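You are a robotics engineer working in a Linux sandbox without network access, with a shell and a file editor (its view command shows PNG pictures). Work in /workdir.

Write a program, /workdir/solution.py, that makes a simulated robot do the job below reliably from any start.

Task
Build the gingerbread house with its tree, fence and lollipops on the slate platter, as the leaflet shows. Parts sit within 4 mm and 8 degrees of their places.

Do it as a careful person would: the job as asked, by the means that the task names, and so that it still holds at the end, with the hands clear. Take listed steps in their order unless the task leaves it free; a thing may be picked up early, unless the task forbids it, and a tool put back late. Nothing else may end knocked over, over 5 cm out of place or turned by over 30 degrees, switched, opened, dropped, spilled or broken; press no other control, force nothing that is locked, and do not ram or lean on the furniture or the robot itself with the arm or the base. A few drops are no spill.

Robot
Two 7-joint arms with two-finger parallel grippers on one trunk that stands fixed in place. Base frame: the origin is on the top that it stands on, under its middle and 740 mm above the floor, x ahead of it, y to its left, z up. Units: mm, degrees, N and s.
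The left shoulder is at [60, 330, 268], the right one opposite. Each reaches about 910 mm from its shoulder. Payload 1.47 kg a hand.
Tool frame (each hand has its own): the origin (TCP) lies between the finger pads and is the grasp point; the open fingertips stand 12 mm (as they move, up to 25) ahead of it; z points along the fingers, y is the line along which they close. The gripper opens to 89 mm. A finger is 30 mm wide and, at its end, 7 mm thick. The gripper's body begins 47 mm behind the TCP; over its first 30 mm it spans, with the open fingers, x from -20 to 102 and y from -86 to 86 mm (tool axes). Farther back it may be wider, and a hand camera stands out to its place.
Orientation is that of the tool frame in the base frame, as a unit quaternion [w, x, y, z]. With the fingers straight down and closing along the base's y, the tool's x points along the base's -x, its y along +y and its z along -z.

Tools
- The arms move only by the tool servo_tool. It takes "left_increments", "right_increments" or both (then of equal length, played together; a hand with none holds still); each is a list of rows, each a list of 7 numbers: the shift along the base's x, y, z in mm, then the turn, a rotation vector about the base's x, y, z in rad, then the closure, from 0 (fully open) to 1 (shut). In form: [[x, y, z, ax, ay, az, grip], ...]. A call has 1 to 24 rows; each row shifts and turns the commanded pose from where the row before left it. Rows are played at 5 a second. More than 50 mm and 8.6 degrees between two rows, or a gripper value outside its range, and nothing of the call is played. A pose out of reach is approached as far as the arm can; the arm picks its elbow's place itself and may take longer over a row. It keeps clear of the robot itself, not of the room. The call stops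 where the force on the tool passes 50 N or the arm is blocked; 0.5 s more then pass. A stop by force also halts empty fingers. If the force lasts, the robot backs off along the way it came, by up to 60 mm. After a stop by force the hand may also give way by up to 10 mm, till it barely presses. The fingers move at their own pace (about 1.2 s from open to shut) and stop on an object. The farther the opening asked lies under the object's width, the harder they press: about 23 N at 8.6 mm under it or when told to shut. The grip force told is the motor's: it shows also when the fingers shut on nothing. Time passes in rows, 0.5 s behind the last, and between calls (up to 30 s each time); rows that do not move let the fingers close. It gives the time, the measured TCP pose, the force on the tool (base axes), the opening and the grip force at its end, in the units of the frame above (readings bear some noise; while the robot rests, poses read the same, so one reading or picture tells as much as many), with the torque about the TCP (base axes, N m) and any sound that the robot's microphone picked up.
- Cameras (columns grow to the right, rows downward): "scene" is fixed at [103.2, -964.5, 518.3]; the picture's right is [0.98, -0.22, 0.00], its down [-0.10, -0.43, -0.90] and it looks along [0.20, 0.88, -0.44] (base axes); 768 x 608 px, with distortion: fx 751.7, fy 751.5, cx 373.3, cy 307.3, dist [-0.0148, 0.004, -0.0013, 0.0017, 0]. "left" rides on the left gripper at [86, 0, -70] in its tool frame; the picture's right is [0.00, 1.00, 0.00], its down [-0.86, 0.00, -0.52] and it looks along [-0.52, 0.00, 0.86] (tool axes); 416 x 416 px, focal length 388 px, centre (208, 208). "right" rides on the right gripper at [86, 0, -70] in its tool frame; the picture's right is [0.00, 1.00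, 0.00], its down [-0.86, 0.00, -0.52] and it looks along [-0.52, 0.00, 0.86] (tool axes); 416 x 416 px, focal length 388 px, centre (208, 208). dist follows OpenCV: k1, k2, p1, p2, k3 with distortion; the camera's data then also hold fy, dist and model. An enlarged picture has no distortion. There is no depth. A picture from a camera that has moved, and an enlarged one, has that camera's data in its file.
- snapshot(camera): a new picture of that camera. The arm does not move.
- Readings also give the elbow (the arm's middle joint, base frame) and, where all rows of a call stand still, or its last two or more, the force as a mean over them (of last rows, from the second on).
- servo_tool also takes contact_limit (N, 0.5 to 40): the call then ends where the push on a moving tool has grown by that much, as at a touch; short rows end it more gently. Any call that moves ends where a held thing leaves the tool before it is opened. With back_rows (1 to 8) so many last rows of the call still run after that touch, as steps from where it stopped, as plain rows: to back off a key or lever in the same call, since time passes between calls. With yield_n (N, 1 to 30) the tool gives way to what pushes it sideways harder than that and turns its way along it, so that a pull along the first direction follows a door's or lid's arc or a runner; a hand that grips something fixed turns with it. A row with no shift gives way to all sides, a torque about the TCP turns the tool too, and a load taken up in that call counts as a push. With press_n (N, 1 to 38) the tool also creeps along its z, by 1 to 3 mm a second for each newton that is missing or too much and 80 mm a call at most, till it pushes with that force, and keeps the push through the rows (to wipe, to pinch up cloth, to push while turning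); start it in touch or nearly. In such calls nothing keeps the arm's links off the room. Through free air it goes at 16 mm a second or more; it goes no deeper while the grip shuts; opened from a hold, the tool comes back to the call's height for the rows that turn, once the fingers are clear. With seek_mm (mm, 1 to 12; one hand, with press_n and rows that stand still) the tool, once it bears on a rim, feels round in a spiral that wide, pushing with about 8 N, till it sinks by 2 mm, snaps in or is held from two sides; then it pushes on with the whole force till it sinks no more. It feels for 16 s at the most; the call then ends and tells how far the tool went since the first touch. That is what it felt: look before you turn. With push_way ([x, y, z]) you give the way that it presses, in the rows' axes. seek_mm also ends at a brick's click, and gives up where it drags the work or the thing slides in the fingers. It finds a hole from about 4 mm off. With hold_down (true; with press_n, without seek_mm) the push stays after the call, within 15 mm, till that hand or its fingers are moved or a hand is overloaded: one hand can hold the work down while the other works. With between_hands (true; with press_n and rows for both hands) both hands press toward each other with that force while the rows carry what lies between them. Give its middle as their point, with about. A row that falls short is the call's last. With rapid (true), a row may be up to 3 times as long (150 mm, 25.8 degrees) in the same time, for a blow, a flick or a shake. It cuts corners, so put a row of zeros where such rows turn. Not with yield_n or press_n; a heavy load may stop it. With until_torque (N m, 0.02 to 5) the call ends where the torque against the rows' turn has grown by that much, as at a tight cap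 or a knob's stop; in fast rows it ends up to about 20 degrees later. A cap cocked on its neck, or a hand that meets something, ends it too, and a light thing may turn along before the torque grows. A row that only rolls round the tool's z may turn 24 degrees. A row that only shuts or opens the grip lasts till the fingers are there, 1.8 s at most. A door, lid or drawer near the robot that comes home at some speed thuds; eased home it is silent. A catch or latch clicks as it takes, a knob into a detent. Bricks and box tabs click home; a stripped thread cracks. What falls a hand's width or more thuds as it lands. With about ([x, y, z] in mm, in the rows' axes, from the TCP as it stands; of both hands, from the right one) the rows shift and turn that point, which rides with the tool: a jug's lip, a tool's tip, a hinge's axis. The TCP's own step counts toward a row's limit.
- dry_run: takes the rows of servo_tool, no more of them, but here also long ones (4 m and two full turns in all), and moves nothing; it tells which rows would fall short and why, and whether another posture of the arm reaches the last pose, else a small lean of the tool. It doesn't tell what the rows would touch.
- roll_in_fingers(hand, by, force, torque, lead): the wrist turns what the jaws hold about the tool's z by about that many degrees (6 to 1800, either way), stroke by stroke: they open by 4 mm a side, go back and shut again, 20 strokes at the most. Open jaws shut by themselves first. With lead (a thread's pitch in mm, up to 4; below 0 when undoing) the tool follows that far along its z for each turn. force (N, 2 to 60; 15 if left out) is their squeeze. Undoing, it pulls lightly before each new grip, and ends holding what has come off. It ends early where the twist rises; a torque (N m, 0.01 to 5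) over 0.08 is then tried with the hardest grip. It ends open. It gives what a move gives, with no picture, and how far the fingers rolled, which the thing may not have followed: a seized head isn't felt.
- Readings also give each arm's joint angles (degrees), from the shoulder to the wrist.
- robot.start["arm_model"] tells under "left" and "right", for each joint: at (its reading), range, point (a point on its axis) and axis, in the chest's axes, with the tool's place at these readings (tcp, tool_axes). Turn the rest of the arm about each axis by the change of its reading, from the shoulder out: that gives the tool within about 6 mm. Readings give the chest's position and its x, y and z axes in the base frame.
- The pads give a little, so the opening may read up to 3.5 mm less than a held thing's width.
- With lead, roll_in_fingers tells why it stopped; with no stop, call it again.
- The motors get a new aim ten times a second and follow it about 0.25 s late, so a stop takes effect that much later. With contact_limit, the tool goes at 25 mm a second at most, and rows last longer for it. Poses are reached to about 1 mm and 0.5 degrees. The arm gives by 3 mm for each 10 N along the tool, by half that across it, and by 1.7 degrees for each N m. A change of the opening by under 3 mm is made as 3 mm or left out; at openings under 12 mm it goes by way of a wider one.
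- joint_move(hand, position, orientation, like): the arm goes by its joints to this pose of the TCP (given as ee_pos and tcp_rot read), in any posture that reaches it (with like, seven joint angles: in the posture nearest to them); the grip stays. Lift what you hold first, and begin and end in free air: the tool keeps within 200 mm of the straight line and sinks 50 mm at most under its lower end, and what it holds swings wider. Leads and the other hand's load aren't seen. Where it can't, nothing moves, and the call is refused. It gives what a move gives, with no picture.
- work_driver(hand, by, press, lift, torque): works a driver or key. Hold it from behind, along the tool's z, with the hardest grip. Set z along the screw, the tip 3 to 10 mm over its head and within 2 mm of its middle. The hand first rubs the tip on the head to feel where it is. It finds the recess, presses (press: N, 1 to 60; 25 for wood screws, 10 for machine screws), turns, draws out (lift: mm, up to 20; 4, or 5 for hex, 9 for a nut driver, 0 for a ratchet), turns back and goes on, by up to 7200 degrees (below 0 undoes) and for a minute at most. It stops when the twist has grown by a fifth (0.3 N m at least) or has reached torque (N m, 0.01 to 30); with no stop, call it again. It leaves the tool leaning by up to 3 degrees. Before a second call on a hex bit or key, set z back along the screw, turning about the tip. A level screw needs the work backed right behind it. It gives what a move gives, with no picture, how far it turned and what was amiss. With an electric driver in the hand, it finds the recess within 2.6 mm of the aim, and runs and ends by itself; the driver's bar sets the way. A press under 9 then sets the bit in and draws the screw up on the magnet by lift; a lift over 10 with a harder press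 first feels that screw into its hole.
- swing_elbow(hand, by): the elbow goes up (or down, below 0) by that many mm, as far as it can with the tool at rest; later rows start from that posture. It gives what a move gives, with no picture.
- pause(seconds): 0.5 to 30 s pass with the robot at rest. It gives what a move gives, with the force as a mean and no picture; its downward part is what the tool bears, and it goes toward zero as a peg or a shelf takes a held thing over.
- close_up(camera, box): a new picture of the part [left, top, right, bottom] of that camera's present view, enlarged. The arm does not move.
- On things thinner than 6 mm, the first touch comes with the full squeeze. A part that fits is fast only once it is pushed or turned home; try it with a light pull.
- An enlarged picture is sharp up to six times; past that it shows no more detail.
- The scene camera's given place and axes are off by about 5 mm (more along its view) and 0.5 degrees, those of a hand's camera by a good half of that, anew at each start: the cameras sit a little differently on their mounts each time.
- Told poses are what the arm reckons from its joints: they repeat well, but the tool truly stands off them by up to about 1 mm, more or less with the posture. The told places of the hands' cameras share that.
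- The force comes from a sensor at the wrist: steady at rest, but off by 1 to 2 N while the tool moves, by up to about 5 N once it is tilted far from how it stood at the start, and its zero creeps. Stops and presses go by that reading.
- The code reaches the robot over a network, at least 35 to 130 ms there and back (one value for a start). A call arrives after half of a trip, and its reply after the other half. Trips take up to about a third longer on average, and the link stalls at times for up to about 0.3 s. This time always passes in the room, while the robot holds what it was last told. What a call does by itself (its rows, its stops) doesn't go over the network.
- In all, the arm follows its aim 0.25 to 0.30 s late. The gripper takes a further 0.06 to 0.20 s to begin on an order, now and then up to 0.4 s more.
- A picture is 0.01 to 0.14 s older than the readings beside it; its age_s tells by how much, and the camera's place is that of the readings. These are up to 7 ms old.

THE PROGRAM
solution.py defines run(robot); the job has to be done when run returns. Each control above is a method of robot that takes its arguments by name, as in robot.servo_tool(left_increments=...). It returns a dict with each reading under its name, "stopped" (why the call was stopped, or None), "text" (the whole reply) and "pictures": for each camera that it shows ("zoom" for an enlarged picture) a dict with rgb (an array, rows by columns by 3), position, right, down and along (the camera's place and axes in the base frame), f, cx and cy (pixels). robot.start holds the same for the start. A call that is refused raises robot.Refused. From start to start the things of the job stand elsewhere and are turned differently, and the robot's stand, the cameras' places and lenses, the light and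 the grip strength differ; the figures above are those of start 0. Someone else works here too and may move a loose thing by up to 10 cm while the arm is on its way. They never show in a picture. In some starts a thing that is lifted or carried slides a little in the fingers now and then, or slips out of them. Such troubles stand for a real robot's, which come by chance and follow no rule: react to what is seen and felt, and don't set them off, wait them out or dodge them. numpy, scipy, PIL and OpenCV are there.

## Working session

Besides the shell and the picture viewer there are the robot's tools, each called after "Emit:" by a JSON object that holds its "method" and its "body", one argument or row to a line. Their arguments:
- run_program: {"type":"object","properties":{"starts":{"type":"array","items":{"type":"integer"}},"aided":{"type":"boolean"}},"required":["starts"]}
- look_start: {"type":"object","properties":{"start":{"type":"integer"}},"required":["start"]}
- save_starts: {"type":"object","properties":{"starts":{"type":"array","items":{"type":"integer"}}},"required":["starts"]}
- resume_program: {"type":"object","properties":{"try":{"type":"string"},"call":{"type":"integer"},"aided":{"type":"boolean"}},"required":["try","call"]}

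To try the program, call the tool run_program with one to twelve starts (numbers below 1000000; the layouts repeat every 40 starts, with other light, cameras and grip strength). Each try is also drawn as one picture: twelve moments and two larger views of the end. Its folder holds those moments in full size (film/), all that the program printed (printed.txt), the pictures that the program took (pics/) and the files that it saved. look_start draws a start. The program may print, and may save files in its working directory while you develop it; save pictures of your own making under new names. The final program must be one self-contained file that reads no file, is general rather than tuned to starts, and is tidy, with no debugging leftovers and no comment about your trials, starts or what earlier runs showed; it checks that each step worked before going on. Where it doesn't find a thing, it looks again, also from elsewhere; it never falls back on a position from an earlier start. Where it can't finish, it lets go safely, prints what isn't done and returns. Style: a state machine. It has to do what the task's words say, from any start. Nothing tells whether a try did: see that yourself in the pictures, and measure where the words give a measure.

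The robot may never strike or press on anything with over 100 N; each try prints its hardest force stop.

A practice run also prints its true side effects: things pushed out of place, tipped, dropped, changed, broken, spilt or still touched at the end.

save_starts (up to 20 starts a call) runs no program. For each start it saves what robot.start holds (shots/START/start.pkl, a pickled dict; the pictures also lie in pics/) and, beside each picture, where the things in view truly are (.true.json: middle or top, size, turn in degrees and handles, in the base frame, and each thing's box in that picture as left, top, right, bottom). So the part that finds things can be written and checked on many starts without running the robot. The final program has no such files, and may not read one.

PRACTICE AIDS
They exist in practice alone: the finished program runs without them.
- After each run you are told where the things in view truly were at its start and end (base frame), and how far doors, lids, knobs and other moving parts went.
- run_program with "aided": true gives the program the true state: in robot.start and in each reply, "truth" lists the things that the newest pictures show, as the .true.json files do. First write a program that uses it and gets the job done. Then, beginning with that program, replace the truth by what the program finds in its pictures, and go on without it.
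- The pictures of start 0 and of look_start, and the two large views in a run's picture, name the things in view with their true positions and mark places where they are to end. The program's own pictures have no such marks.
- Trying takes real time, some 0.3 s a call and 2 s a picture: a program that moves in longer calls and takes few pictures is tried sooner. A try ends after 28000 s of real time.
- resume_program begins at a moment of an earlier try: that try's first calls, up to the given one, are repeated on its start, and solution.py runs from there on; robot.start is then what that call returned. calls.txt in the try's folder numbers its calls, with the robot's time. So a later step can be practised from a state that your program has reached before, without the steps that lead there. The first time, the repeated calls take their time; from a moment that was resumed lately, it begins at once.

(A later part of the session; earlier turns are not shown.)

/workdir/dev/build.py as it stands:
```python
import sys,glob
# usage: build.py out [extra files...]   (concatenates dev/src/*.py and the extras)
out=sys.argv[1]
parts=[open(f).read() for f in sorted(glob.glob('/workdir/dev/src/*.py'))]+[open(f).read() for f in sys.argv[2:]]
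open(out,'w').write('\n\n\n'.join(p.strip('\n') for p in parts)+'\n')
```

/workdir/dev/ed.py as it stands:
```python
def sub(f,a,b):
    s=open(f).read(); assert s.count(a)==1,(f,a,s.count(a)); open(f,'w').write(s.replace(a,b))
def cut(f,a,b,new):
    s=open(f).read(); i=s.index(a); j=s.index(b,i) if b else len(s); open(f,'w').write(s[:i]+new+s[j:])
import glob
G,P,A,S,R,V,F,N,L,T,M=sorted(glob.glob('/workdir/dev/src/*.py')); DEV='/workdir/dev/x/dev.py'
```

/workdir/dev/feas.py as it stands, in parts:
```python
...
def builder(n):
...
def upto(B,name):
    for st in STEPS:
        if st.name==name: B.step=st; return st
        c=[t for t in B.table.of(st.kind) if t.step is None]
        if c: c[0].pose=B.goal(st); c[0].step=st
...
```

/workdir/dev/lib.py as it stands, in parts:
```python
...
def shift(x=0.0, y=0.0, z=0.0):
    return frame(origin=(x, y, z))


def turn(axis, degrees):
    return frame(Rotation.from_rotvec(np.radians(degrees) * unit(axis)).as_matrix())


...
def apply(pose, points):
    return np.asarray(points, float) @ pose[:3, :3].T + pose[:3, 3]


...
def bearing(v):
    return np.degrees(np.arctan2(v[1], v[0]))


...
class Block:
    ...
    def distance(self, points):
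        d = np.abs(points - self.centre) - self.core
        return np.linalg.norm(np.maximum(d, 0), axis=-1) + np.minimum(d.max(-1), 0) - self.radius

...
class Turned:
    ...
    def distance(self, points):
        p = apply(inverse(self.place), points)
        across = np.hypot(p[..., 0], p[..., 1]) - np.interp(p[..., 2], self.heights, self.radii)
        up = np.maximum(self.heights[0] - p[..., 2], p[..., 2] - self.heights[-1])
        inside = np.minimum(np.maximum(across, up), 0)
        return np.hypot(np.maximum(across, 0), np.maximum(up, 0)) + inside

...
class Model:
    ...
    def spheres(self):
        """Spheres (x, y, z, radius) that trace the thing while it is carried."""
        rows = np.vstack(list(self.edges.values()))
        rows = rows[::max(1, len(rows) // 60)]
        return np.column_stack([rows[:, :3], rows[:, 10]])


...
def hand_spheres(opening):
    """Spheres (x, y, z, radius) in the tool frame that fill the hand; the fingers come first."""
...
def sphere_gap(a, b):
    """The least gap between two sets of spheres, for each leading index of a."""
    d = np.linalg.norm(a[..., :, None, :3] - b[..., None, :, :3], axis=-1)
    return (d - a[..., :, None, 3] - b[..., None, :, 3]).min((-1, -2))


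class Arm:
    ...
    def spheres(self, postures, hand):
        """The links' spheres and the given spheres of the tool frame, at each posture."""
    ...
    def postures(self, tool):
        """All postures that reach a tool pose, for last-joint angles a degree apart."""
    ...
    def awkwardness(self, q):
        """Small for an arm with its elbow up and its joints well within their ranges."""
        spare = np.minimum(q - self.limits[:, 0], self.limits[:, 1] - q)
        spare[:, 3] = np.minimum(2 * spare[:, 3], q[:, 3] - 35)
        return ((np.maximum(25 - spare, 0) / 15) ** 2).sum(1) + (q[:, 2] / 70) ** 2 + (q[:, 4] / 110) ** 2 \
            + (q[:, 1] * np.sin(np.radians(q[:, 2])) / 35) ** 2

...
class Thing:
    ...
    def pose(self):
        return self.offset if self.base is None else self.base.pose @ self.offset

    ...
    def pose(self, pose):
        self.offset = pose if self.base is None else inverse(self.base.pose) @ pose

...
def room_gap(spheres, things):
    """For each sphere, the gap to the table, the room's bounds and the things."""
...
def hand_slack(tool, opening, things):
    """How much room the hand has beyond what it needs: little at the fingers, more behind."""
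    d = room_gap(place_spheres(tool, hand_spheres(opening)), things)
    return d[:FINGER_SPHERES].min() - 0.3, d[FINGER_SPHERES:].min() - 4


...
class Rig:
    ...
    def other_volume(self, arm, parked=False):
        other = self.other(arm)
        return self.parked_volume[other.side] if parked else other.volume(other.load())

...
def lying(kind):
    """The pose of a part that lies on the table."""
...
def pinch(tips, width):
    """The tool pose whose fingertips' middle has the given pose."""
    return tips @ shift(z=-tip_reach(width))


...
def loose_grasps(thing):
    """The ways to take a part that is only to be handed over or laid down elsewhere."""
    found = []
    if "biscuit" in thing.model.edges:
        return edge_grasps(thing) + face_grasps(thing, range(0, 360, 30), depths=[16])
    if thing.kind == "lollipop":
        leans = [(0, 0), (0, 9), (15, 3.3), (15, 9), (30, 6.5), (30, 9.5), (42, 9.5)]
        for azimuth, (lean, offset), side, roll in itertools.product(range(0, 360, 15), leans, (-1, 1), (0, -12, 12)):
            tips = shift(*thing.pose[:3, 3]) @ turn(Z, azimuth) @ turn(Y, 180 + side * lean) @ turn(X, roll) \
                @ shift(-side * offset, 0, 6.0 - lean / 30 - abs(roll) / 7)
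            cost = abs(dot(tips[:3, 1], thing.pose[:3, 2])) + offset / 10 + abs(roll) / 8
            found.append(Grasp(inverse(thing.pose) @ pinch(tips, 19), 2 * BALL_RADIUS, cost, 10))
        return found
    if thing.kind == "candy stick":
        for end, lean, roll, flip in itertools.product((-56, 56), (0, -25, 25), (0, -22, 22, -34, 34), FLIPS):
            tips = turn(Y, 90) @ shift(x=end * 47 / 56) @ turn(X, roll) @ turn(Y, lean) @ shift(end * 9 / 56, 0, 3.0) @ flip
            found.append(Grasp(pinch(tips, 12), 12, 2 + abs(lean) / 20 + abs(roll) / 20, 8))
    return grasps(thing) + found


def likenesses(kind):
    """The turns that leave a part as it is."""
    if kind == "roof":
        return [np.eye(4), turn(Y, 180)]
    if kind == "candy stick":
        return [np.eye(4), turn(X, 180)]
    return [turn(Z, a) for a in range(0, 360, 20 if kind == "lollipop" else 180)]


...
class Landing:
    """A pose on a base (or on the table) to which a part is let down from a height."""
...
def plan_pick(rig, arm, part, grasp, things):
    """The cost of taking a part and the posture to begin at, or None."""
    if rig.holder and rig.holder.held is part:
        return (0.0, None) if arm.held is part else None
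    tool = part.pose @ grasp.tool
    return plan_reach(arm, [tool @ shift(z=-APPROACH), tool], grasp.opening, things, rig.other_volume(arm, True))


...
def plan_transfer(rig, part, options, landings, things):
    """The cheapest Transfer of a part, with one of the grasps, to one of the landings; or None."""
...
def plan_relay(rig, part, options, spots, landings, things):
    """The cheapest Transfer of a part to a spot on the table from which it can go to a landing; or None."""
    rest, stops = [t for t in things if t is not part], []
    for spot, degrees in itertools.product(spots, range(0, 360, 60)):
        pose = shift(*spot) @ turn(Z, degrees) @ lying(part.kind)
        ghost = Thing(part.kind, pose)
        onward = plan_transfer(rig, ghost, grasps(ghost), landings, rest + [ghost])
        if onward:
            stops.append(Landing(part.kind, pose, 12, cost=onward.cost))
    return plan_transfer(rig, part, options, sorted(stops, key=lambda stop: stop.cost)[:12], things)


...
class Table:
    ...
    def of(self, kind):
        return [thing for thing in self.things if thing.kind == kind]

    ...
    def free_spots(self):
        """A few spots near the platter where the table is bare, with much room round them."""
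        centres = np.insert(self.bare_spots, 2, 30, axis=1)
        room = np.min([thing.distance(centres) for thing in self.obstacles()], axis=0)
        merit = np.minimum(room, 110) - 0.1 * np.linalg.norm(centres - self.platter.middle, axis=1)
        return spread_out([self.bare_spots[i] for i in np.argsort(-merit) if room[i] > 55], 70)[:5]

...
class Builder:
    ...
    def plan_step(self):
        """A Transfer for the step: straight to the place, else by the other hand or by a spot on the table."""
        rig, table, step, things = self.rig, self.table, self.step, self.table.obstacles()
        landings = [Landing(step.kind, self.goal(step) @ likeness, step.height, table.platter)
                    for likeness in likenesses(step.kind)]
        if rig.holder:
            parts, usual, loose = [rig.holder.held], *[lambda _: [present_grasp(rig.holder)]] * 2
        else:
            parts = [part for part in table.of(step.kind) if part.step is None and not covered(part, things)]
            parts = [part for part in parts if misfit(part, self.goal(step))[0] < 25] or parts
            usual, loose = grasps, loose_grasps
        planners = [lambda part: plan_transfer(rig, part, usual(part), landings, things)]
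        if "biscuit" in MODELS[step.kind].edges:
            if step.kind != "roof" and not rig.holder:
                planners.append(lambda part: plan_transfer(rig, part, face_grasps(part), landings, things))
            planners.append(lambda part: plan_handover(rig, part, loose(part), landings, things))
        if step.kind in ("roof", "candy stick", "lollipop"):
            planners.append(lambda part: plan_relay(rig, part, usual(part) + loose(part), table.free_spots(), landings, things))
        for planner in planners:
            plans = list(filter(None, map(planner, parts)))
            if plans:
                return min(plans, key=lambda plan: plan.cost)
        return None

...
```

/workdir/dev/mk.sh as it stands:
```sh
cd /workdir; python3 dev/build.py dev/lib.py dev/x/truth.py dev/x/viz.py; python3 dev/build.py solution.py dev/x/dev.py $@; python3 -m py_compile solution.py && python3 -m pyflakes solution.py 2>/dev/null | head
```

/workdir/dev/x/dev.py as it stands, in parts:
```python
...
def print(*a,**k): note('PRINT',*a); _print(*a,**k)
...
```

```bash
cd /workdir/dev; cat > t14.py <<'E'
from feas import *
np.set_printoptions(precision=0,suppress=True,linewidth=200)
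B=builder(16); rig=B.rig; things=B.table.things; st=upto(B,'right lollipop')
print(rig.arms['right'].limits.T)
th=[t for t in B.table.of('lollipop') if not t.step][0]
for pos in [(115,-245),(137,-434),(163,-389)]:
  th.pose=shift(*pos)@turn(Z,135)@lying('lollipop'); print(pos)
  out=bearing(np.array([pos[0]-60,pos[1]+330,0]))
  for side,arm in rig.arms.items():
   for az in (out-40,out,out+40):
    for lean in (30,42,55,62):
      for s in (-1,1):
        tips=shift(*th.pose[:3,3])@turn(Z,az)@turn(Y,180+lean)@turn(Z,90-90*s)@shift(s*9.5*1,0,4.5)
        tool=pinch(tips,19)
        sl=hand_slack(tool,29,[t for t in things if t is not th]); q=arm.postures(tool)
        if not len(q): print(side,int(az),lean,s,np.array(sl),'no posture'); continue
        aw=arm.awkwardness(q); q=q[np.argsort(aw)][:200]
        body,hand=arm.spheres(q,hand_spheres(29)); others=rig.other_volume(arm,True)
        root=np.concatenate([np.tile(arm.column,(len(q),1,1)),body[:,:4]],axis=1)
        g=np.array([room_gap(body[:,2:],things).min(1)-10,sphere_gap(hand,root)-26,sphere_gap(body[:,10:],root)-31,sphere_gap(hand,others)-45,sphere_gap(body,others)-45]).T
        k=np.argmax(np.minimum(g.min(1),5)-arm.awkwardness(q))
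        if pos[0]==115 or side=='right' and az==out: print(side,int(az),lean,s,'slack',np.array(sl),'z',tool[:3,2]*10,'aw %.1f'%arm.awkwardness(q)[k],q[k],g[k])
E
python3 t14.py | grep -v "no posture"
```

```text
[[-175.  -75. -175.   -3. -175.    8. -175.]
 [ 175.  118.  175.  181.  175.  178.  175.]]
(115, -245)
left 17 30 -1 slack [ 4. 18.] z [-5. -1. -9.] aw 0.1 [ 72.  37.   4. 103.  40.  47.  63.] [ 37. 371. 216. -26.  11.]
left 17 30 1 slack [ 4. 34.] z [-5. -1. -9.] aw 0.1 [  72.   37.    4.  103.   40.   47. -117.] [ 37. 371. 216. -46.  11.]
left 17 42 -1 slack [ 4. -7.] z [-6. -2. -7.] aw 0.2 [ 66.  40.   5. 100.  50.  54.  52.] [ 43. 375. 221. -25.  43.]
left 17 42 1 slack [ 4. 30.] z [-6. -2. -7.] aw 0.2 [  66.   40.    5.  100.   50.   54. -128.] [ 43. 375. 220. -26.  43.]
left 17 55 -1 slack [  4. -27.] z [-8. -2. -6.] aw 0.3 [62. 45.  4. 96. 59. 65. 43.] [ 50. 384. 227. -22.  88.]
left 17 55 1 slack [4. 9.] z [-8. -2. -6.] aw 0.3 [  62.   45.    4.   96.   59.   65. -137.] [ 50. 384. 227. -22.  88.]
left 17 62 -1 slack [  4. -43.] z [-8. -3. -5.] aw 0.3 [62. 49.  1. 94. 64. 73. 39.] [ 32. 389. 232. -21. 113.]
left 17 62 1 slack [ 4. -5.] z [-8. -3. -5.] aw 0.3 [  62.   49.    1.   94.   64.   73. -141.] [ 32. 389. 232. -21. 113.]
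left 57 30 -1 slack [ 4. 29.] z [-3. -4. -9.] aw 0.7 [100.  31. -19. 116.  75.  29.  76.] [ 28. 314. 190. -17.  21.]
left 57 30 1 slack [ 4. 34.] z [-3. -4. -9.] aw 0.7 [ 100.   31.  -19.  116.   75.   28. -104.] [ 28. 314. 190. -58.  21.]
left 57 42 -1 slack [4. 3.] z [-4. -6. -7.] aw 0.8 [ 91.  30. -12. 119.  96.  33.  52.] [ 38. 298. 184. -15.  45.]
left 57 42 1 slack [ 4. 30.] z [-4. -6. -7.] aw 0.8 [  91.   30.  -13.  119.   96.   33. -128.] [ 38. 298. 184. -28.  45.]
left 57 55 -1 slack [  4. -27.] z [-4. -7. -6.] aw 1.0 [ 69.  31.   5. 122. 108.  39.  31.] [ 26. 290. 179. -12.  88.]
left 57 55 1 slack [ 4. 21.] z [-4. -7. -6.] aw 1.0 [  69.   31.    5.  122.  108.   39. -149.] [ 26. 290. 179. -12.  88.]
left 57 62 -1 slack [  4. -43.] z [-5. -7. -5.] aw 1.1 [ 66.  33.   5. 123. 113.  47.  24.] [ 36. 293. 176. -10. 116.]
left 57 62 1 slack [4. 6.] z [-5. -7. -5.] aw 1.2 [  76.   33.   -5.  123.  115.   52. -154.] [ 40. 294. 175. -10. 117.]
left 97 30 -1 slack [ 4. 29.] z [ 1. -5. -9.] aw 2.7 [  31.   45.   51.  119.  -97.   24. -108.] [ 36. 290. 185. -26.  66.]
left 97 30 1 slack [ 4. 34.] z [ 1. -5. -9.] aw 2.7 [ 31.  45.  51. 119. -97.  24.  72.] [ 36. 290. 185. -46.  66.]
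left 97 42 -1 slack [4. 3.] z [ 1. -7. -7.] aw 3.3 [  33.   43.   49.  121. -133.   22.  -73.] [ 48. 251. 180. -25.  69.]
left 97 42 1 slack [ 4. 30.] z [ 1. -7. -7.] aw 3.3 [  33.   43.   49.  121. -133.   22.  107.] [ 48. 251. 180. -26.  69.]
left 97 55 -1 slack [  4. -27.] z [ 1. -8. -6.] aw 4.1 [  41.   37.   42.  127. -165.   32.  -36.] [ 37. 223. 167. -22.  85.]
left 97 55 1 slack [ 4. 11.] z [ 1. -8. -6.] aw 4.1 [  41.   37.   42.  127. -165.   32.  144.] [ 37. 223. 167. -22.  85.]
left 97 62 -1 slack [  4. -43.] z [ 1. -9. -5.] aw 6.1 [  30.   45.   50.  131. -172.   44.  -40.] [ 52. 210. 156. -21. 116.]
left 97 62 1 slack [  4. -14.] z [ 1. -9. -5.] aw 6.1 [  30.   45.   50.  131. -172.   44.  140.] [ 52. 210. 156. -21. 116.]
right 17 30 -1 slack [ 4. 18.] z [-5. -1. -9.] aw 1.7 [ 27. -25.  13. 178.  19.  56.   6.] [ 52.  -7.   7. 383. 367.]
right 17 30 1 slack [ 4. 34.] z [-5. -1. -9.] aw 2.6 [  73.  -32.  -49.  178.  -18.   56. -148.] [110. -27.  -8. 383. 403.]
right 17 42 -1 slack [ 4. -7.] z [-6. -2. -7.] aw 0.0 [ 34.  -6.  -0. 168.  13.  60.   6.] [124.  -6.  46. 389. 364.]
right 17 42 1 slack [ 4. 30.] z [-6. -2. -7.] aw 1.6 [  98.  -18.  -72.  168.   -7.   59. -158.] [147.  -7.  27. 389. 387.]
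right 17 55 -1 slack [  4. -27.] z [-8. -2. -6.] aw 0.0 [ 33.  10.  -2. 157.  13.  68.   3.] [101.  -3.  87. 401. 365.]
right 17 55 1 slack [4. 9.] z [-8. -2. -6.] aw 1.4 [ -39.   23.   63.  157.   -9.   67. -157.] [ 97.  -3.  77. 401. 392.]
right 17 62 -1 slack [  4. -43.] z [-8. -3. -5.] aw 0.0 [ 28.  18.   2. 151.  11.  73.   3.] [ 69.  -2. 105. 404. 370.]
right 17 62 1 slack [ 4. -5.] z [-8. -3. -5.] aw 1.1 [ -27.   29.   50.  152.   -9.   72. -157.] [ 66.  -2. 105. 404. 397.]
right 57 30 -1 slack [ 4. 29.] z [-3. -4. -9.] aw 0.9 [ 57. -21.   0. 176.   0.  55.   0.] [ 87.   2.  16. 301. 331.]
right 57 30 1 slack [ 4. 34.] z [-3. -4. -9.] aw 2.1 [ 13. -31.  56. 174.  29.  61. 158.] [-14. -39.   2. 301. 304.]
right 57 42 -1 slack [4. 3.] z [-4. -6. -7.] aw 0.0 [ 57.  -4.   0. 165.   0.  61.   0.] [ 66.   4.  57. 274. 290.]
right 57 42 1 slack [ 4. 30.] z [-4. -6. -7.] aw 2.3 [-20. -24.  86. 164.  25.  66. 158.] [ 25.  -9.  44. 274. 264.]
right 57 55 -1 slack [  4. -27.] z [-4. -7. -6.] aw 0.0 [ 57.  12.  -0. 154.   0.  70.   0.] [ 67.   7.  98. 259. 254.]
right 57 55 1 slack [ 4. 21.] z [-4. -7. -6.] aw 1.6 [125.  27. -61. 153.  21.  74. 159.] [ 45.   7.  96. 259. 231.]
right 57 62 -1 slack [  4. -43.] z [-5. -7. -5.] aw 0.0 [ 57.  19.  -0. 148.   0.  75.   0.] [ 72.   9. 114. 257. 241.]
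right 57 62 1 slack [4. 6.] z [-5. -7. -5.] aw 1.4 [113.  32. -50. 147.  20.  79. 159.] [ 47.   9. 116. 257. 219.]
right 97 30 -1 slack [ 4. 29.] z [ 1. -5. -9.] aw 1.7 [ 87. -25. -13. 178. -19.  56.  -6.] [ 83.  -7.   7. 267. 333.]
right 97 30 1 slack [ 4. 34.] z [ 1. -5. -9.] aw 2.6 [ 41. -32.  49. 178.  18.  56. 148.] [ -7. -27.  -8. 267. 318.]
right 97 42 -1 slack [4. 3.] z [ 1. -7. -7.] aw 0.0 [ 80.  -6.   0. 168. -13.  60.  -6.] [ 39.  -6.  46. 224. 278.]
right 97 42 1 slack [ 4. 30.] z [ 1. -7. -7.] aw 1.6 [ 16. -18.  72. 168.   7.  59. 158.] [ 29.  -7.  27. 224. 272.]
right 97 55 -1 slack [  4. -27.] z [ 1. -8. -6.] aw 0.0 [ 81.  10.   2. 157. -12.  68.  -3.] [ 39.  -3.  87. 192. 225.]
right 97 55 1 slack [ 4. 11.] z [ 1. -8. -6.] aw 1.4 [150.  21. -61. 157.   7.  67. 159.] [ 22.  -3.  78. 192. 224.]
right 97 62 -1 slack [  4. -43.] z [ 1. -9. -5.] aw 0.0 [ 82.  18.   2. 151. -12.  73.  -2.] [ 38.  -2. 105. 184. 202.]
right 97 62 1 slack [  4. -14.] z [ 1. -9. -5.] aw 1.1 [140.  28. -49. 152.   8.  72. 158.] [ 11.  -2. 105. 184. 204.]
(137, -434)
right -53 30 -1 slack [ 4. 29.] z [-3.  4. -9.] aw 0.1 [-53. -14.   0. 170.   0.  54.   0.] [106.  29.  37. 626. 420.]
right -53 30 1 slack [ 4. 34.] z [-3.  4. -9.] aw 1.6 [-106.  -25.   61.  169.   25.   58.  160.] [128. -11.  25. 584. 388.]
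right -53 42 -1 slack [4. 3.] z [-4.  5. -7.] aw 0.0 [-53.   0.  -1. 160.   0.  62.   0.] [144.  32.  78. 643. 444.]
right -53 42 1 slack [ 4. 30.] z [-4.  5. -7.] aw 2.3 [ 38.  27. -85. 158.  27.  68. 156.] [164.  19.  69. 608. 428.]
right -53 55 -1 slack [  4. -27.] z [-5.  7. -6.] aw 0.0 [-53.  15.  -0. 148.   0.  72.   0.] [155.  35. 114. 645. 444.]
right -53 55 1 slack [ 4. 21.] z [-5.  7. -6.] aw 1.5 [  8.  29. -57. 147.  21.  76. 159.] [165.  35. 116. 637. 428.]
right -53 62 -1 slack [  4. -43.] z [-5.  7. -5.] aw 0.0 [-53.  22.  -0. 142.   0.  77.   0.] [138.  37. 129. 647. 444.]
right -53 62 1 slack [4. 6.] z [-5.  7. -5.] aw 1.4 [ -1.  34. -48. 141.  19.  82. 159.] [142.  37. 131. 647. 427.]
(163, -389)
right -29 30 -1 slack [ 4. 29.] z [-4.  2. -9.] aw 0.3 [-30. -17.   0. 172.   0.  54.   0.] [ 90.  19.  29. 579. 418.]
right -29 30 1 slack [ 4. 34.] z [-4.  2. -9.] aw 1.7 [-79. -27.  59. 171.  27.  59. 159.] [ 75. -22.  16. 553. 332.]
right -29 42 -1 slack [4. 3.] z [-6.  3. -7.] aw 0.0 [-30.  -1.   0. 162.   0.  62.   0.] [140.  21.  70. 589. 433.]
right -29 42 1 slack [ 4. 30.] z [-6.  3. -7.] aw 2.4 [ 66.  27. -88. 160.  27.  68. 156.] [120.   8.  59. 569. 375.]
right -29 55 -1 slack [  4. -27.] z [-7.  4. -6.] aw 0.0 [-30.  14.  -0. 150.   0.  71.   0.] [157.  24. 108. 601. 433.]
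right -29 55 1 slack [ 4. 21.] z [-7.  4. -6.] aw 1.6 [ 34.  28. -59. 150.  21.  75. 159.] [143.  24. 110. 590. 434.]
right -29 62 -1 slack [  4. -43.] z [-8.  4. -5.] aw 0.0 [-30.  21.  -0. 145.   0.  76.   0.] [138.  26. 123. 603. 433.]
right -29 62 1 slack [4. 6.] z [-8.  4. -5.] aw 1.4 [ 24.  33. -49. 144.  20.  81. 159.] [122.  26. 126. 601. 431.]
```

```bash
cd /workdir/dev; cat > e4.py <<'E'
from ed import *
sub(L,"(30, 9.5), (42, 9.5)]","(30, 9.5), (42, 9.5), (55, 9.5)]")
sub(L,"""        return [np.eye(4), turn(X, 180)]
    return [turn(Z, a)""","""        return [turn(Z, roll) @ turn(X, flip) for roll in (0, -25, 25) for flip in (0, 180)]
    return [turn(Z, a)""")
sub(L,"""            stops.append(Landing(part.kind, pose, 12, cost=onward.cost))
    return plan_transfer(rig, part, options, sorted(stops, key=lambda stop: stop.cost)[:12], things)""",
"""            stops.append((onward.cost, pose))
    rolls = likenesses(part.kind) if part.kind == "candy stick" else [np.eye(4)]
    stops = [Landing(part.kind, pose @ roll, 12, cost=cost)
             for cost, pose in sorted(stops, key=lambda stop: stop[0])[:12] for roll in rolls]
    return plan_transfer(rig, part, options, stops, things)""")
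sub(M,'''        if step.kind in ("roof", "candy stick", "lollipop"):''','''        if step.kind == "candy stick":
            planners.append(lambda part: plan_transfer(rig, part, loose(part), landings, things))
        if step.kind in ("roof", "candy stick", "lollipop"):''')
E
python3 e4.py; sh mk.sh; cat > feas4.py <<'E'
from feas import *
for n,pos in eval(sys.argv[1]):
  B=builder(n); st=upto(B,'right lollipop'); th=[t for t in B.table.of('lollipop') if not t.step][0]; out=[];t0=time.time()
  for a in (0,60,120,180,240,300):
    th.pose=shift(*pos)@turn(Z,a)@lying('lollipop')
    if min(t.distance(apply(th.pose,th.model.spheres()[:,:3])).min() for t in B.table.things if t is not th)<1: out.append('x'); continue
    p=B.plan_step(); out.append('NONE' if p is None else '%s%s%.1f'%('' if p.landing.ghost.base else 'R',p.arm.side[0],p.cost))
  print(n,pos,*out,'%.0fs'%(time.time()-t0),flush=True)
E
export OMP_NUM_THREADS=1; (timeout 570 python3 feas4.py "[(16,(115,-245)),(29,(71,-20))]" > f0.txt 2>&1 &) ; python3 feas.py 22; timeout 550 python3 feas4.py "[(21,(137,-434)),(19,(383,-303))]" > f1.txt 2>&1; sleep 5; cat f0.txt f1.txt
```

```text
22  r0.4 l1.8 r0.3 l0.3 r1.0 r3.1 r3.4 r1.1 r0.7 r0.6 r1.8 r3.2 6s
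21 (137, -434) r2.6 NONE NONE NONE r3.1 r2.3 70s
19 (383, -303) x x x x x x 0s
```

```bash
cd /workdir/dev; sleep 100; cat f0.txt; cat > t15.py <<'E'
from feas import *
np.set_printoptions(precision=1,suppress=True,linewidth=200)
B=builder(21); rig=B.rig; things=B.table.things; st=upto(B,'right lollipop'); th=[t for t in B.table.of('lollipop') if not t.step][0]
for a in (60,120,180):
    th.pose=shift(137,-434)@turn(Z,a)@lying('lollipop'); gs=loose_grasps(th)
    for arm in rig.arms.values():
        ok=[(g,plan_pick(rig,arm,th,g,things)) for g in gs]; ok=[(g,p) for g,p in ok if p]
        print(a,arm.side,len(ok),[((th.pose@g.tool)[:3,2],round(p[0],1)) for g,p in ok[:5]])
print(B.table.free_spots(), len(B.table.bare_spots))
E
OMP_NUM_THREADS=1 python3 t15.py
```

```text
16 (115, -245) NONE x NONE NONE NONE NONE 116s
60 left 0 []
60 right 0 []
120 left 0 []
120 right 0 []
180 left 0 []
180 right 0 []
[array([ 350, -560]), array([ 270, -540]), array([ 550, -520]), array([250, -60]), array([ 210, -580])] 106
```

```bash
cd /workdir/dev; pkill -f feas4; python3 - <<'E'
from ed import *
sub(L,"shift(-side * offset, 0, 6.0","shift(side * offset, 0, 6.0")
E
sh mk.sh; export OMP_NUM_THREADS=1; (timeout 570 python3 feas4.py "[(16,(115,-245)),(28,(163,-389))]" > f0.txt 2>&1 &) ;  timeout 570 python3 feas4.py "[(21,(137,-434)),(29,(71,-20))]" > f1.txt 2>&1; while pgrep -f feas4.py >/dev/null; do sleep 2; done; cat f0.txt f1.txt
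```

```text
16 (115, -245) Rr6.3 x Rr6.3 Rr6.5 Rr5.5 Rr7.0 152s
28 (163, -389) r4.0 Rr5.7 Rr4.1 Rr4.0 Rr5.1 r3.4 88s
21 (137, -434) r2.6 Rr3.9 Rr3.2 Rr3.8 r3.1 r2.3 66s
29 (71, -20) x Rl4.8 Rr5.0 Rr4.2 Rr5.1 Rl4.8 92s
```

Emit:
{"method": "run_program", "body": {
  "starts": [16,29,22,2],
  "aided": true
}}

```text
start 16: the program ran to its end; ended at 1370 s after 698 calls; force stops 0; side effects: lollipop on the floor; picture: runs/032_start16/film.png
truly, at the start (base frame, mm): slate platter middle [362.0, -122.0, 12.0], turned -93.0 degrees; gingerbread side wall middle [333.0, 96.0, 36.0], turned -78.0 degrees; gingerbread side wall middle [370.0, 104.0, 36.0], turned -78.0 degrees; gingerbread door gable middle [407.0, 113.0, 52.0], turned -78.0 degrees; gingerbread back gable middle [444.0, 121.0, 52.0], turned -78.0 degrees; gingerbread roof panel middle [151.0, 81.0, 11.0], turned -74.0 degrees; gingerbread roof panel middle [226.0, -327.0, 11.0], turned 88.0 degrees; striped candy stick middle [226.0, -173.0, 12.0], turned -16.0 degrees; forked tree biscuit middle [422.0, -344.0, 37.0], turned -84.0 degrees; pointed tree biscuit middle [460.0, -340.0, 45.0], turned -84.0 degrees; fence biscuit middle [384.0, -348.0, 26.0], turned -84.0 degrees; orange lollipop middle [152.0, -140.0, 6.0], turned -12.0 degrees; orange lollipop middle [126.0, -257.0, 6.0], turned -138.0 degrees; gingerbread leaflet middle [610.0, -89.0, 133.0], turned -94.0 degrees; garden biscuit holder middle [403.0, -346.0, 12.0], turned -84.0 degrees; wall biscuit holder middle [388.0, 108.0, 9.0], turned -78.0 degrees
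truly, at the end (base frame, mm): slate platter middle [362.0, -122.0, 12.0], turned -93.0 degrees; gingerbread side wall middle [380.0, -113.0, 40.0], turned 177.0 degrees; gingerbread side wall middle [384.0, -42.0, 40.0], turned 177.0 degrees; gingerbread door gable middle [345.0, -75.0, 56.0], turned -93.0 degrees; gingerbread back gable middle [417.0, -79.0, 56.0], turned -93.0 degrees; gingerbread roof panel middle [385.0, -46.0, 90.0], turned -93.0 degrees; gingerbread roof panel middle [379.0, -109.0, 90.0], turned 87.0 degrees; striped candy stick middle [382.0, -77.0, 107.0], turned -93.0 degrees; forked tree biscuit middle [393.0, -202.0, 41.0], turned -93.0 degrees; pointed tree biscuit middle [393.0, -202.0, 49.0], turned 178.0 degrees; fence biscuit middle [307.0, -194.0, 30.0], turned -93.0 degrees; orange lollipop middle [302.0, -32.0, 38.0], turned 116.0 degrees; green biscuit cutter middle [380.0, 330.0, 16.0], turned 25.0 degrees; stoneware crock middle [360.0, 465.0, 22.0], turned -90.0 degrees; purple biscuit cutter middle [260.0, 350.0, 16.0], turned -90.0 degrees; orange biscuit cutter middle [295.0, 270.0, 16.0], turned -21.0 degrees
right roof: the part did not go home
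right lollipop: the part is not where it was
right lollipop: no part is in sight and in reach
right lollipop: no part is in sight and in reach
right lollipop: no part is in sight and in reach
right lollipop: no part is in sight and in reach
right lollipop: no part is in sight and in reach
right lollipop: no part is in sight and in reach
right lollipop: no part is in sight and in reach
right lollipop: no part is in sight and in reach
Not done: right lollipop.

start 29: the program ran to its end; ended at 1411 s after 816 calls; force stops 0; side effects: none; picture: runs/032_start29/film.png
truly, at the start (base frame, mm): slate platter middle [341.0, -68.0, 12.0], turned -84.0 degrees; gingerbread side wall middle [279.0, 159.0, 36.0], turned -94.0 degrees; gingerbread side wall middle [317.0, 157.0, 36.0], turned -94.0 degrees; gingerbread door gable middle [355.0, 154.0, 52.0], turned -94.0 degrees; gingerbread back gable middle [393.0, 152.0, 52.0], turned -94.0 degrees; gingerbread roof panel middle [138.0, 166.0, 11.0], turned 50.0 degrees; gingerbread roof panel middle [177.0, -258.0, 11.0], turned -30.0 degrees; striped candy stick middle [186.0, -84.0, 12.0], turned 15.0 degrees; forked tree biscuit middle [379.0, -296.0, 37.0], turned -91.0 degrees; pointed tree biscuit middle [417.0, -297.0, 45.0], turned -91.0 degrees; fence biscuit middle [341.0, -295.0, 26.0], turned -91.0 degrees; orange lollipop middle [461.0, -242.0, 6.0], turned 3.0 degrees; orange lollipop middle [65.0, -5.0, 6.0], turned 22.0 degrees; gingerbread leaflet middle [593.0, -50.0, 133.0], turned -91.0 degrees; garden biscuit holder middle [360.0, -296.0, 12.0], turned -91.0 degrees; wall biscuit holder middle [336.0, 156.0, 9.0], turned -94.0 degrees
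truly, at the end (base frame, mm): slate platter middle [341.0, -68.0, 12.0], turned -84.0 degrees; gingerbread side wall middle [358.0, -58.0, 40.0], turned -174.0 degrees; gingerbread side wall middle [351.0, 14.0, 40.0], turned -174.0 degrees; gingerbread door gable middle [318.0, -26.0, 56.0], turned -85.0 degrees; gingerbread back gable middle [390.0, -19.0, 56.0], turned -85.0 degrees; gingerbread roof panel middle [351.0, 9.0, 90.0], turned -85.0 degrees; gingerbread roof panel middle [357.0, -54.0, 90.0], turned 95.0 degrees; striped candy stick middle [355.0, -22.0, 107.0], turned -85.0 degrees; forked tree biscuit middle [383.0, -142.0, 41.0], turned -84.0 degrees; pointed tree biscuit middle [383.0, -143.0, 49.0], turned 8.0 degrees; fence biscuit middle [297.0, -148.0, 30.0], turned -85.0 degrees; orange lollipop middle [267.0, 10.0, 38.0], turned 26.0 degrees; orange lollipop middle [65.0, -5.0, 6.0], turned 22.0 degrees; green biscuit cutter middle [330.0, 380.0, 16.0], turned 25.0 degrees; wooden lid middle [445.0, 440.0, 18.0], turned -90.0 degrees; orange biscuit cutter middle [245.0, 320.0, 16.0], turned -21.0 degrees
left lollipop: the part or the platter is not seen as expected
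left lollipop: the part or the platter is not seen as expected
left lollipop: the part or the platter is not seen as expected
left lollipop: the part or the platter is not seen as expected
left lollipop: the part or the platter is not seen as expected
left lollipop: the part did not go home
left lollipop: the part or the platter is not seen as expected
left lollipop: the part or the platter is not seen as expected
left lollipop: the part or the platter is not seen as expected
left lollipop: the right arm fell short: None
right lollipop: the fingers did not get to the part
Not done: left lollipop, right lollipop.

start 22: the program ran to its end; ended at 2857 s after 1292 calls; force stops 0; side effects: none; picture: runs/032_start22/film.png
truly, at the start (base frame, mm): slate platter middle [361.0, -311.0, 12.0], turned -89.0 degrees; gingerbread side wall middle [294.0, -70.0, 36.0], turned -84.0 degrees; gingerbread side wall middle [332.0, -66.0, 36.0], turned -84.0 degrees; gingerbread door gable middle [370.0, -62.0, 52.0], turned -84.0 degrees; gingerbread back gable middle [408.0, -58.0, 52.0], turned -84.0 degrees; gingerbread roof panel middle [69.0, -164.0, 11.0], turned -109.0 degrees; gingerbread roof panel middle [230.0, -588.0, 11.0], turned -104.0 degrees; striped candy stick middle [201.0, -340.0, 12.0], turned -8.0 degrees; forked tree biscuit middle [420.0, -517.0, 37.0], turned -89.0 degrees; pointed tree biscuit middle [458.0, -517.0, 45.0], turned -89.0 degrees; fence biscuit middle [382.0, -518.0, 26.0], turned -89.0 degrees; orange lollipop middle [148.0, -473.0, 6.0], turned -64.0 degrees; orange lollipop middle [447.0, -641.0, 6.0], turned 153.0 degrees; garden biscuit holder middle [401.0, -517.0, 12.0], turned -89.0 degrees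; wall biscuit holder middle [351.0, -64.0, 9.0], turned -84.0 degrees; orange biscuit cutter middle [295.0, 70.0, 16.0], turned -21.0 degrees
truly, at the end (base frame, mm): slate platter middle [361.0, -311.0, 12.0], turned -89.0 degrees; gingerbread side wall middle [379.0, -302.0, 40.0], turned 1.0 degrees; gingerbread side wall middle [378.0, -230.0, 40.0], turned -179.0 degrees; gingerbread door gable middle [343.0, -267.0, 56.0], turned -89.0 degrees; gingerbread back gable middle [415.0, -266.0, 56.0], turned -89.0 degrees; gingerbread roof panel middle [379.0, -235.0, 90.0], turned 91.0 degrees; gingerbread roof panel middle [230.0, -588.0, 11.0], turned -104.0 degrees; striped candy stick middle [201.0, -340.0, 12.0], turned -8.0 degrees; forked tree biscuit middle [420.0, -517.0, 37.0], turned -89.0 degrees; pointed tree biscuit middle [458.0, -517.0, 45.0], turned -89.0 degrees; fence biscuit middle [382.0, -518.0, 26.0], turned -89.0 degrees; orange lollipop middle [148.0, -473.0, 6.0], turned -64.0 degrees; orange lollipop middle [447.0, -641.0, 6.0], turned 153.0 degrees; teal biscuit cutter middle [390.0, 400.0, 16.0], turned 48.0 degrees; pink biscuit cutter middle [260.0, 375.0, 16.0], turned -67.0 degrees; yellow biscuit cutter middle [295.0, 460.0, 16.0], turned 2.0 degrees
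right roof: no part is in sight and in reach
right roof: no part is in sight and in reach
door gable: no part is in sight and in reach
door gable: no part is in sight and in reach
door gable: no part is in sight and in reach
door gable: no part is in sight and in reach
door gable: no part is in sight and in reach
door gable: no part is in sight and in reach
door gable: no part is in sight and in reach
door gable: no part is in sight and in reach
door gable: no part is in sight and in reach
door gable: no part is in sight and in reach
Not done: door gable, right roof, candy stick, forked tree, pointed tree, fence, left lollipop, right lollipop.

start 2: the program ran to its end; ended at 1500 s after 732 calls; force stops 0; side effects: lollipop on the floor; picture: runs/032_start2/film.png
truly, at the start (base frame, mm): slate platter middle [310.0, -47.0, 12.0], turned -91.0 degrees; gingerbread side wall middle [284.0, 198.0, 36.0], turned -90.0 degrees; gingerbread side wall middle [322.0, 198.0, 36.0], turned -90.0 degrees; gingerbread door gable middle [360.0, 198.0, 52.0], turned -90.0 degrees; gingerbread back gable middle [398.0, 199.0, 52.0], turned -90.0 degrees; gingerbread roof panel middle [178.0, 203.0, 11.0], turned 142.0 degrees; gingerbread roof panel middle [136.0, -223.0, 11.0], turned 92.0 degrees; striped candy stick middle [147.0, -97.0, 12.0], turned -11.0 degrees; forked tree biscuit middle [346.0, -286.0, 37.0], turned -94.0 degrees; pointed tree biscuit middle [384.0, -289.0, 45.0], turned -94.0 degrees; fence biscuit middle [308.0, -283.0, 26.0], turned -94.0 degrees; orange lollipop middle [135.0, 46.0, 6.0], turned -77.0 degrees; orange lollipop middle [423.0, -70.0, 6.0], turned 12.0 degrees; gingerbread leaflet middle [580.0,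 20.0, 133.0], turned -92.0 degrees; wall biscuit holder middle [341.0, 198.0, 9.0], turned -90.0 degrees; garden biscuit holder middle [327.0, -285.0, 12.0], turned -94.0 degrees
truly, at the end (base frame, mm): slate platter middle [310.0, -47.0, 12.0], turned -91.0 degrees; gingerbread side wall middle [328.0, -38.0, 40.0], turned 179.0 degrees; gingerbread side wall middle [330.0, 34.0, 40.0], turned 179.0 degrees; gingerbread door gable middle [293.0, -2.0, 56.0], turned -91.0 degrees; gingerbread back gable middle [365.0, -3.0, 56.0], turned -91.0 degrees; gingerbread roof panel middle [329.0, 29.0, 90.0], turned 89.0 degrees; gingerbread roof panel middle [328.0, -34.0, 90.0], turned 89.0 degrees; striped candy stick middle [329.0, -2.0, 107.0], turned 89.0 degrees; forked tree biscuit middle [343.0, -125.0, 41.0], turned -91.0 degrees; pointed tree biscuit middle [343.0, -125.0, 49.0], turned 179.0 degrees; fence biscuit middle [256.0, -121.0, 30.0], turned -92.0 degrees; orange lollipop middle [474.0, -649.0, -734.0], turned -17.0 degrees; orange lollipop middle [249.0, 40.0, 38.0], turned 77.0 degrees; green biscuit cutter middle [330.0, 380.0, 16.0], turned 25.0 degrees; wooden lid middle [445.0, 440.0, 18.0], turned -90.0 degrees; orange biscuit cutter middle [245.0, 320.0, 16.0], turned -21.0 degrees
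pointed tree: the part has left the fingers
pointed tree: the part has left the fingers
right lollipop: the part is not where it was
right lollipop: no part is in sight and in reach
right lollipop: no part is in sight and in reach
right lollipop: no part is in sight and in reach
right lollipop: no part is in sight and in reach
right lollipop: no part is in sight and in reach
right lollipop: no part is in sight and in reach
right lollipop: no part is in sight and in reach
right lollipop: no part is in sight and in reach
Not done: right lollipop.
```

```bash
cd /workdir; awk '/== left lollipop/{f=1} f' runs/032_start16/notes.txt | cut -c1-190 | head -60; echo; awk '/== right lollipop/{f=1} f' runs/032_start2/notes.txt | cut -c1-190 | head -12
```

```text
 424  778 == left lollipop right cost 2.3 width 19 RELAY
 429  816    fit#58 [112] lollipo m0.84/96 [0.5 0.5 0. ] [ 0.  -0.  -0.1] 
 432  822 pick open 18.4 squeeze 2.7 cpu 0
 440  834 == left lollipop left cost 1.8 width 19 
 446  844    fit#59 [113] lollipo m0.91/82 [0.6 0.5 0. ] [0.1 0.  0.6] 
 449  850 pick open 18.4 squeeze 3.1 cpu 0
 452  853 REFUSED joint_move it found no way there; nothing moved
 453  853 REFUSED joint_move it found no way there; nothing moved
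 464  873    fit#60 [114, 115] P m0.61/329 [-0.2 -0.5] | lollipo m0.65/74 [ 1.6 -0.8 -0.8] [-0. -0. -0.] 
 464  873    stem margin 2.5 turned 1.1
 467  880    fit#61 [114, 115, 116] P m0.66/409 [-0.4 -0.4] | lollipo m0.58/88 [ 1.3 -0.2 -1.8] [-0. -0. -0.] 
 467  880    stem margin 29.1 turned 1.0
 472  885    fit#62 [117, 118] P m0.62/259 [ 0. -0.] | lollipo m0.62/52 [ 0.1  0.2 -0.3] [ 0. -0.  0.] 
 472  885    stem margin 17.9 turned 1.1
 477  893    fit#63 [119, 120] P m0.62/257 [-0.1 -0.1] | lollipo m0.71/59 [-2.3 -0.2  2.2] [ 0.  0. -0.] 
 477  893    stem margin 9.4 turned 1.6
 477  893 insert open 18.4 squeeze 2.5 misfit 0.8 1.5 cpu 1
 487  906    fit#64 [121, 122] P m0.80/354 [0.4 0.1] | lollipo m0.85/120 [-0.2  1.3  0.1] [-3.8 -0.5 -0. ] 
 487  906 check  misfit 2.4 3.8 TRUE tilt [3, 80] cpu 0
 487  906 choose  cpu 31
 487  906 == right lollipop right cost 7.7 width 19 RELAY
 492  945    fit#65 [123] lollipo m0.62/95 [ 0.5 -0.1 -0. ] [0.1 0.1 0.9] 
 495  950 pick open 18.9 squeeze 3.2 cpu 0
 502  965 == right lollipop right cost 1.9 width 19 
 507  972    fit#66 [124] lollipo m0.00/82 [0. 0. 0.] [0. 0. 0.] 
 507  972 PRINT right lollipop: the part is not where it was
 520  998    fit#67 [125, 126, 127, 128] P m0.55/437 [-0.1  1.2] 
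 520  998    fit#68 [125, 126, 127, 128] wall ra m0.00/0 [0. 0. 0.] [0. 0. 0.] 
 520  998    fit#69 [125, 126, 127, 128] garden  m0.81/431 [-1.2  0.6 -0. ] [-0.  -0.   0.1] 
 520  998    fit#70 [125, 126, 127, 128] fence m0.35/51 [ 0.4 -0.1  0. ] [ 0.1  1.  -0.7] misfit 0.8 1.4
 520  998    fit#71 [125, 126, 127, 128] lollipo m0.02/371 [ 0.  -0.4 -0.2] [-0.1 -0.2  0.3] 
 520  998    fallen#72 lollipop None cpu 0
 541 1037 PRINT right lollipop: no part is in sight and in reach
 553 1063    fit#73 [135, 136, 137, 138] P m0.61/433 [-0.   0.8] 
 553 1063    fit#74 [135, 136, 137, 138] wall ra m0.00/0 [0. 0. 0.] [0. 0. 0.] 
 553 1063    fit#75 [135, 136, 137, 138] garden  m0.85/425 [-0.6  0.6 -0. ] [-0.  -0.   0.1] 
 553 1063    fit#76 [135, 136, 137, 138] fence m0.45/48 [ 0.5 -0.1  0. ] [0.2 1.  0.4] misfit 0.9 1.5
 553 1063    fallen#77 lollipop None cpu 0
 586 1125    fit#78 [145, 146, 147, 148] P m0.54/98 [ 0.4 -0.6] 
 586 1125    fit#79 [145, 146, 147, 148] wall ra m0.96/434 [-0.6 -1.5 -0.1] [ 0. -0.  0.] 
 586 1125    fit#80 [145, 146, 147, 148] garden  m0.00/0 [0. 0. 0.] [0. 0. 0.] 
 586 1125    fallen#81 lollipop None cpu 8
 586 1125 search  cpu 16
 586 1125 PRINT right lollipop: no part is in sight and in reach
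 599 1160    fit#82 [149, 150, 151, 152] P m0.60/433 [-0.3  0.8] 
 599 1160    fit#83 [149, 150, 151, 152] wall ra m0.00/0 [0. 0. 0.] [0. 0. 0.] 
 599 1160    fit#84 [149, 150, 151, 152] garden  m0.83/434 [-0.6  0.7 -0. ] [-0. -0. -0.] 
 599 1160    fit#85 [149, 150, 151, 152] fence m0.44/47 [0.4 0.  0.1] [0.1 1.  0.1] misfit 0.7 1.4
 599 1160    fallen#86 lollipop None cpu 0
 620 1200 PRINT right lollipop: no part is in sight and in reach
 632 1226    fit#87 [159, 160, 161, 162] P m0.56/426 [-0.2  0.4] 
 632 1226    fit#88 [159, 160, 161, 162] wall ra m0.00/0 [0. 0. 0.] [0. 0. 0.] 
 632 1226    fit#89 [159, 160, 161, 162] garden  m0.81/437 [-1.   0.5 -0. ] [-0. -0. -0.] 
 632 1226    fit#90 [159, 160, 161, 162] fence m0.46/47 [ 0.5 -0.   0.1] [0.1 1.1 0.1] misfit 0.9 1.5
 632 1226 PRINT right lollipop: no part is in sight and in reach
 645 1254    fit#91 [163, 164, 165, 166] P m0.56/435 [0.1 0.2] 
 645 1254    fit#92 [163, 164, 165, 166] wall ra m0.00/0 [0. 0. 0.] [0. 0. 0.] 
 645 1254    fit#93 [163, 164, 165, 166] garden  m0.82/432 [-1.2  0.4 -0. ] [-0.  -0.   0.1] 
 645 1254    fit#94 [163, 164, 165, 166] fence m0.48/47 [0.2 0.  0.1] [0.2 0.7 0.5] misfit 0.6 1.3
 645 1254 PRINT right lollipop: no part is in sight and in reach

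 538  934 == right lollipop right cost 2.7 width 19 RELAY
 543  961    fit#74 [135] lollipo m0.92/95 [ 0.8  0.4 -0. ] [-0.   0.1 -0.1] 
 547  968 pick open 17.1 squeeze 10.2 cpu 0
 556  985 == right lollipop right cost 1.8 width 19 
 561  992    fit#75 [136] lollipo m0.00/92 [0. 0. 0.] [0. 0. 0.] 
 561  992 PRINT right lollipop: the part is not where it was
 574 1020    fit#76 [137, 138, 139, 140] P m0.76/99 [0.3 0.2] 
 574 1020    fit#77 [137, 138, 139, 140] wall ra m0.00/0 [0. 0. 0.] [0. 0. 0.] 
 574 1020    fit#78 [137, 138, 139, 140] garden  m0.91/356 [-1.8  0.7 -0.1] [-0.  -0.   0.4] 
 574 1020    fit#79 [137, 138, 139, 140] lollipo m0.02/376 [-0.1  0.1 -0.2] [ 0.2 -0.1 -0.1] 
 574 1020    fallen#80 lollipop None cpu 0
 607 1085    fit#81 [147, 148, 149, 150] P m0.17/99 [ 0.  -0.4] 
```

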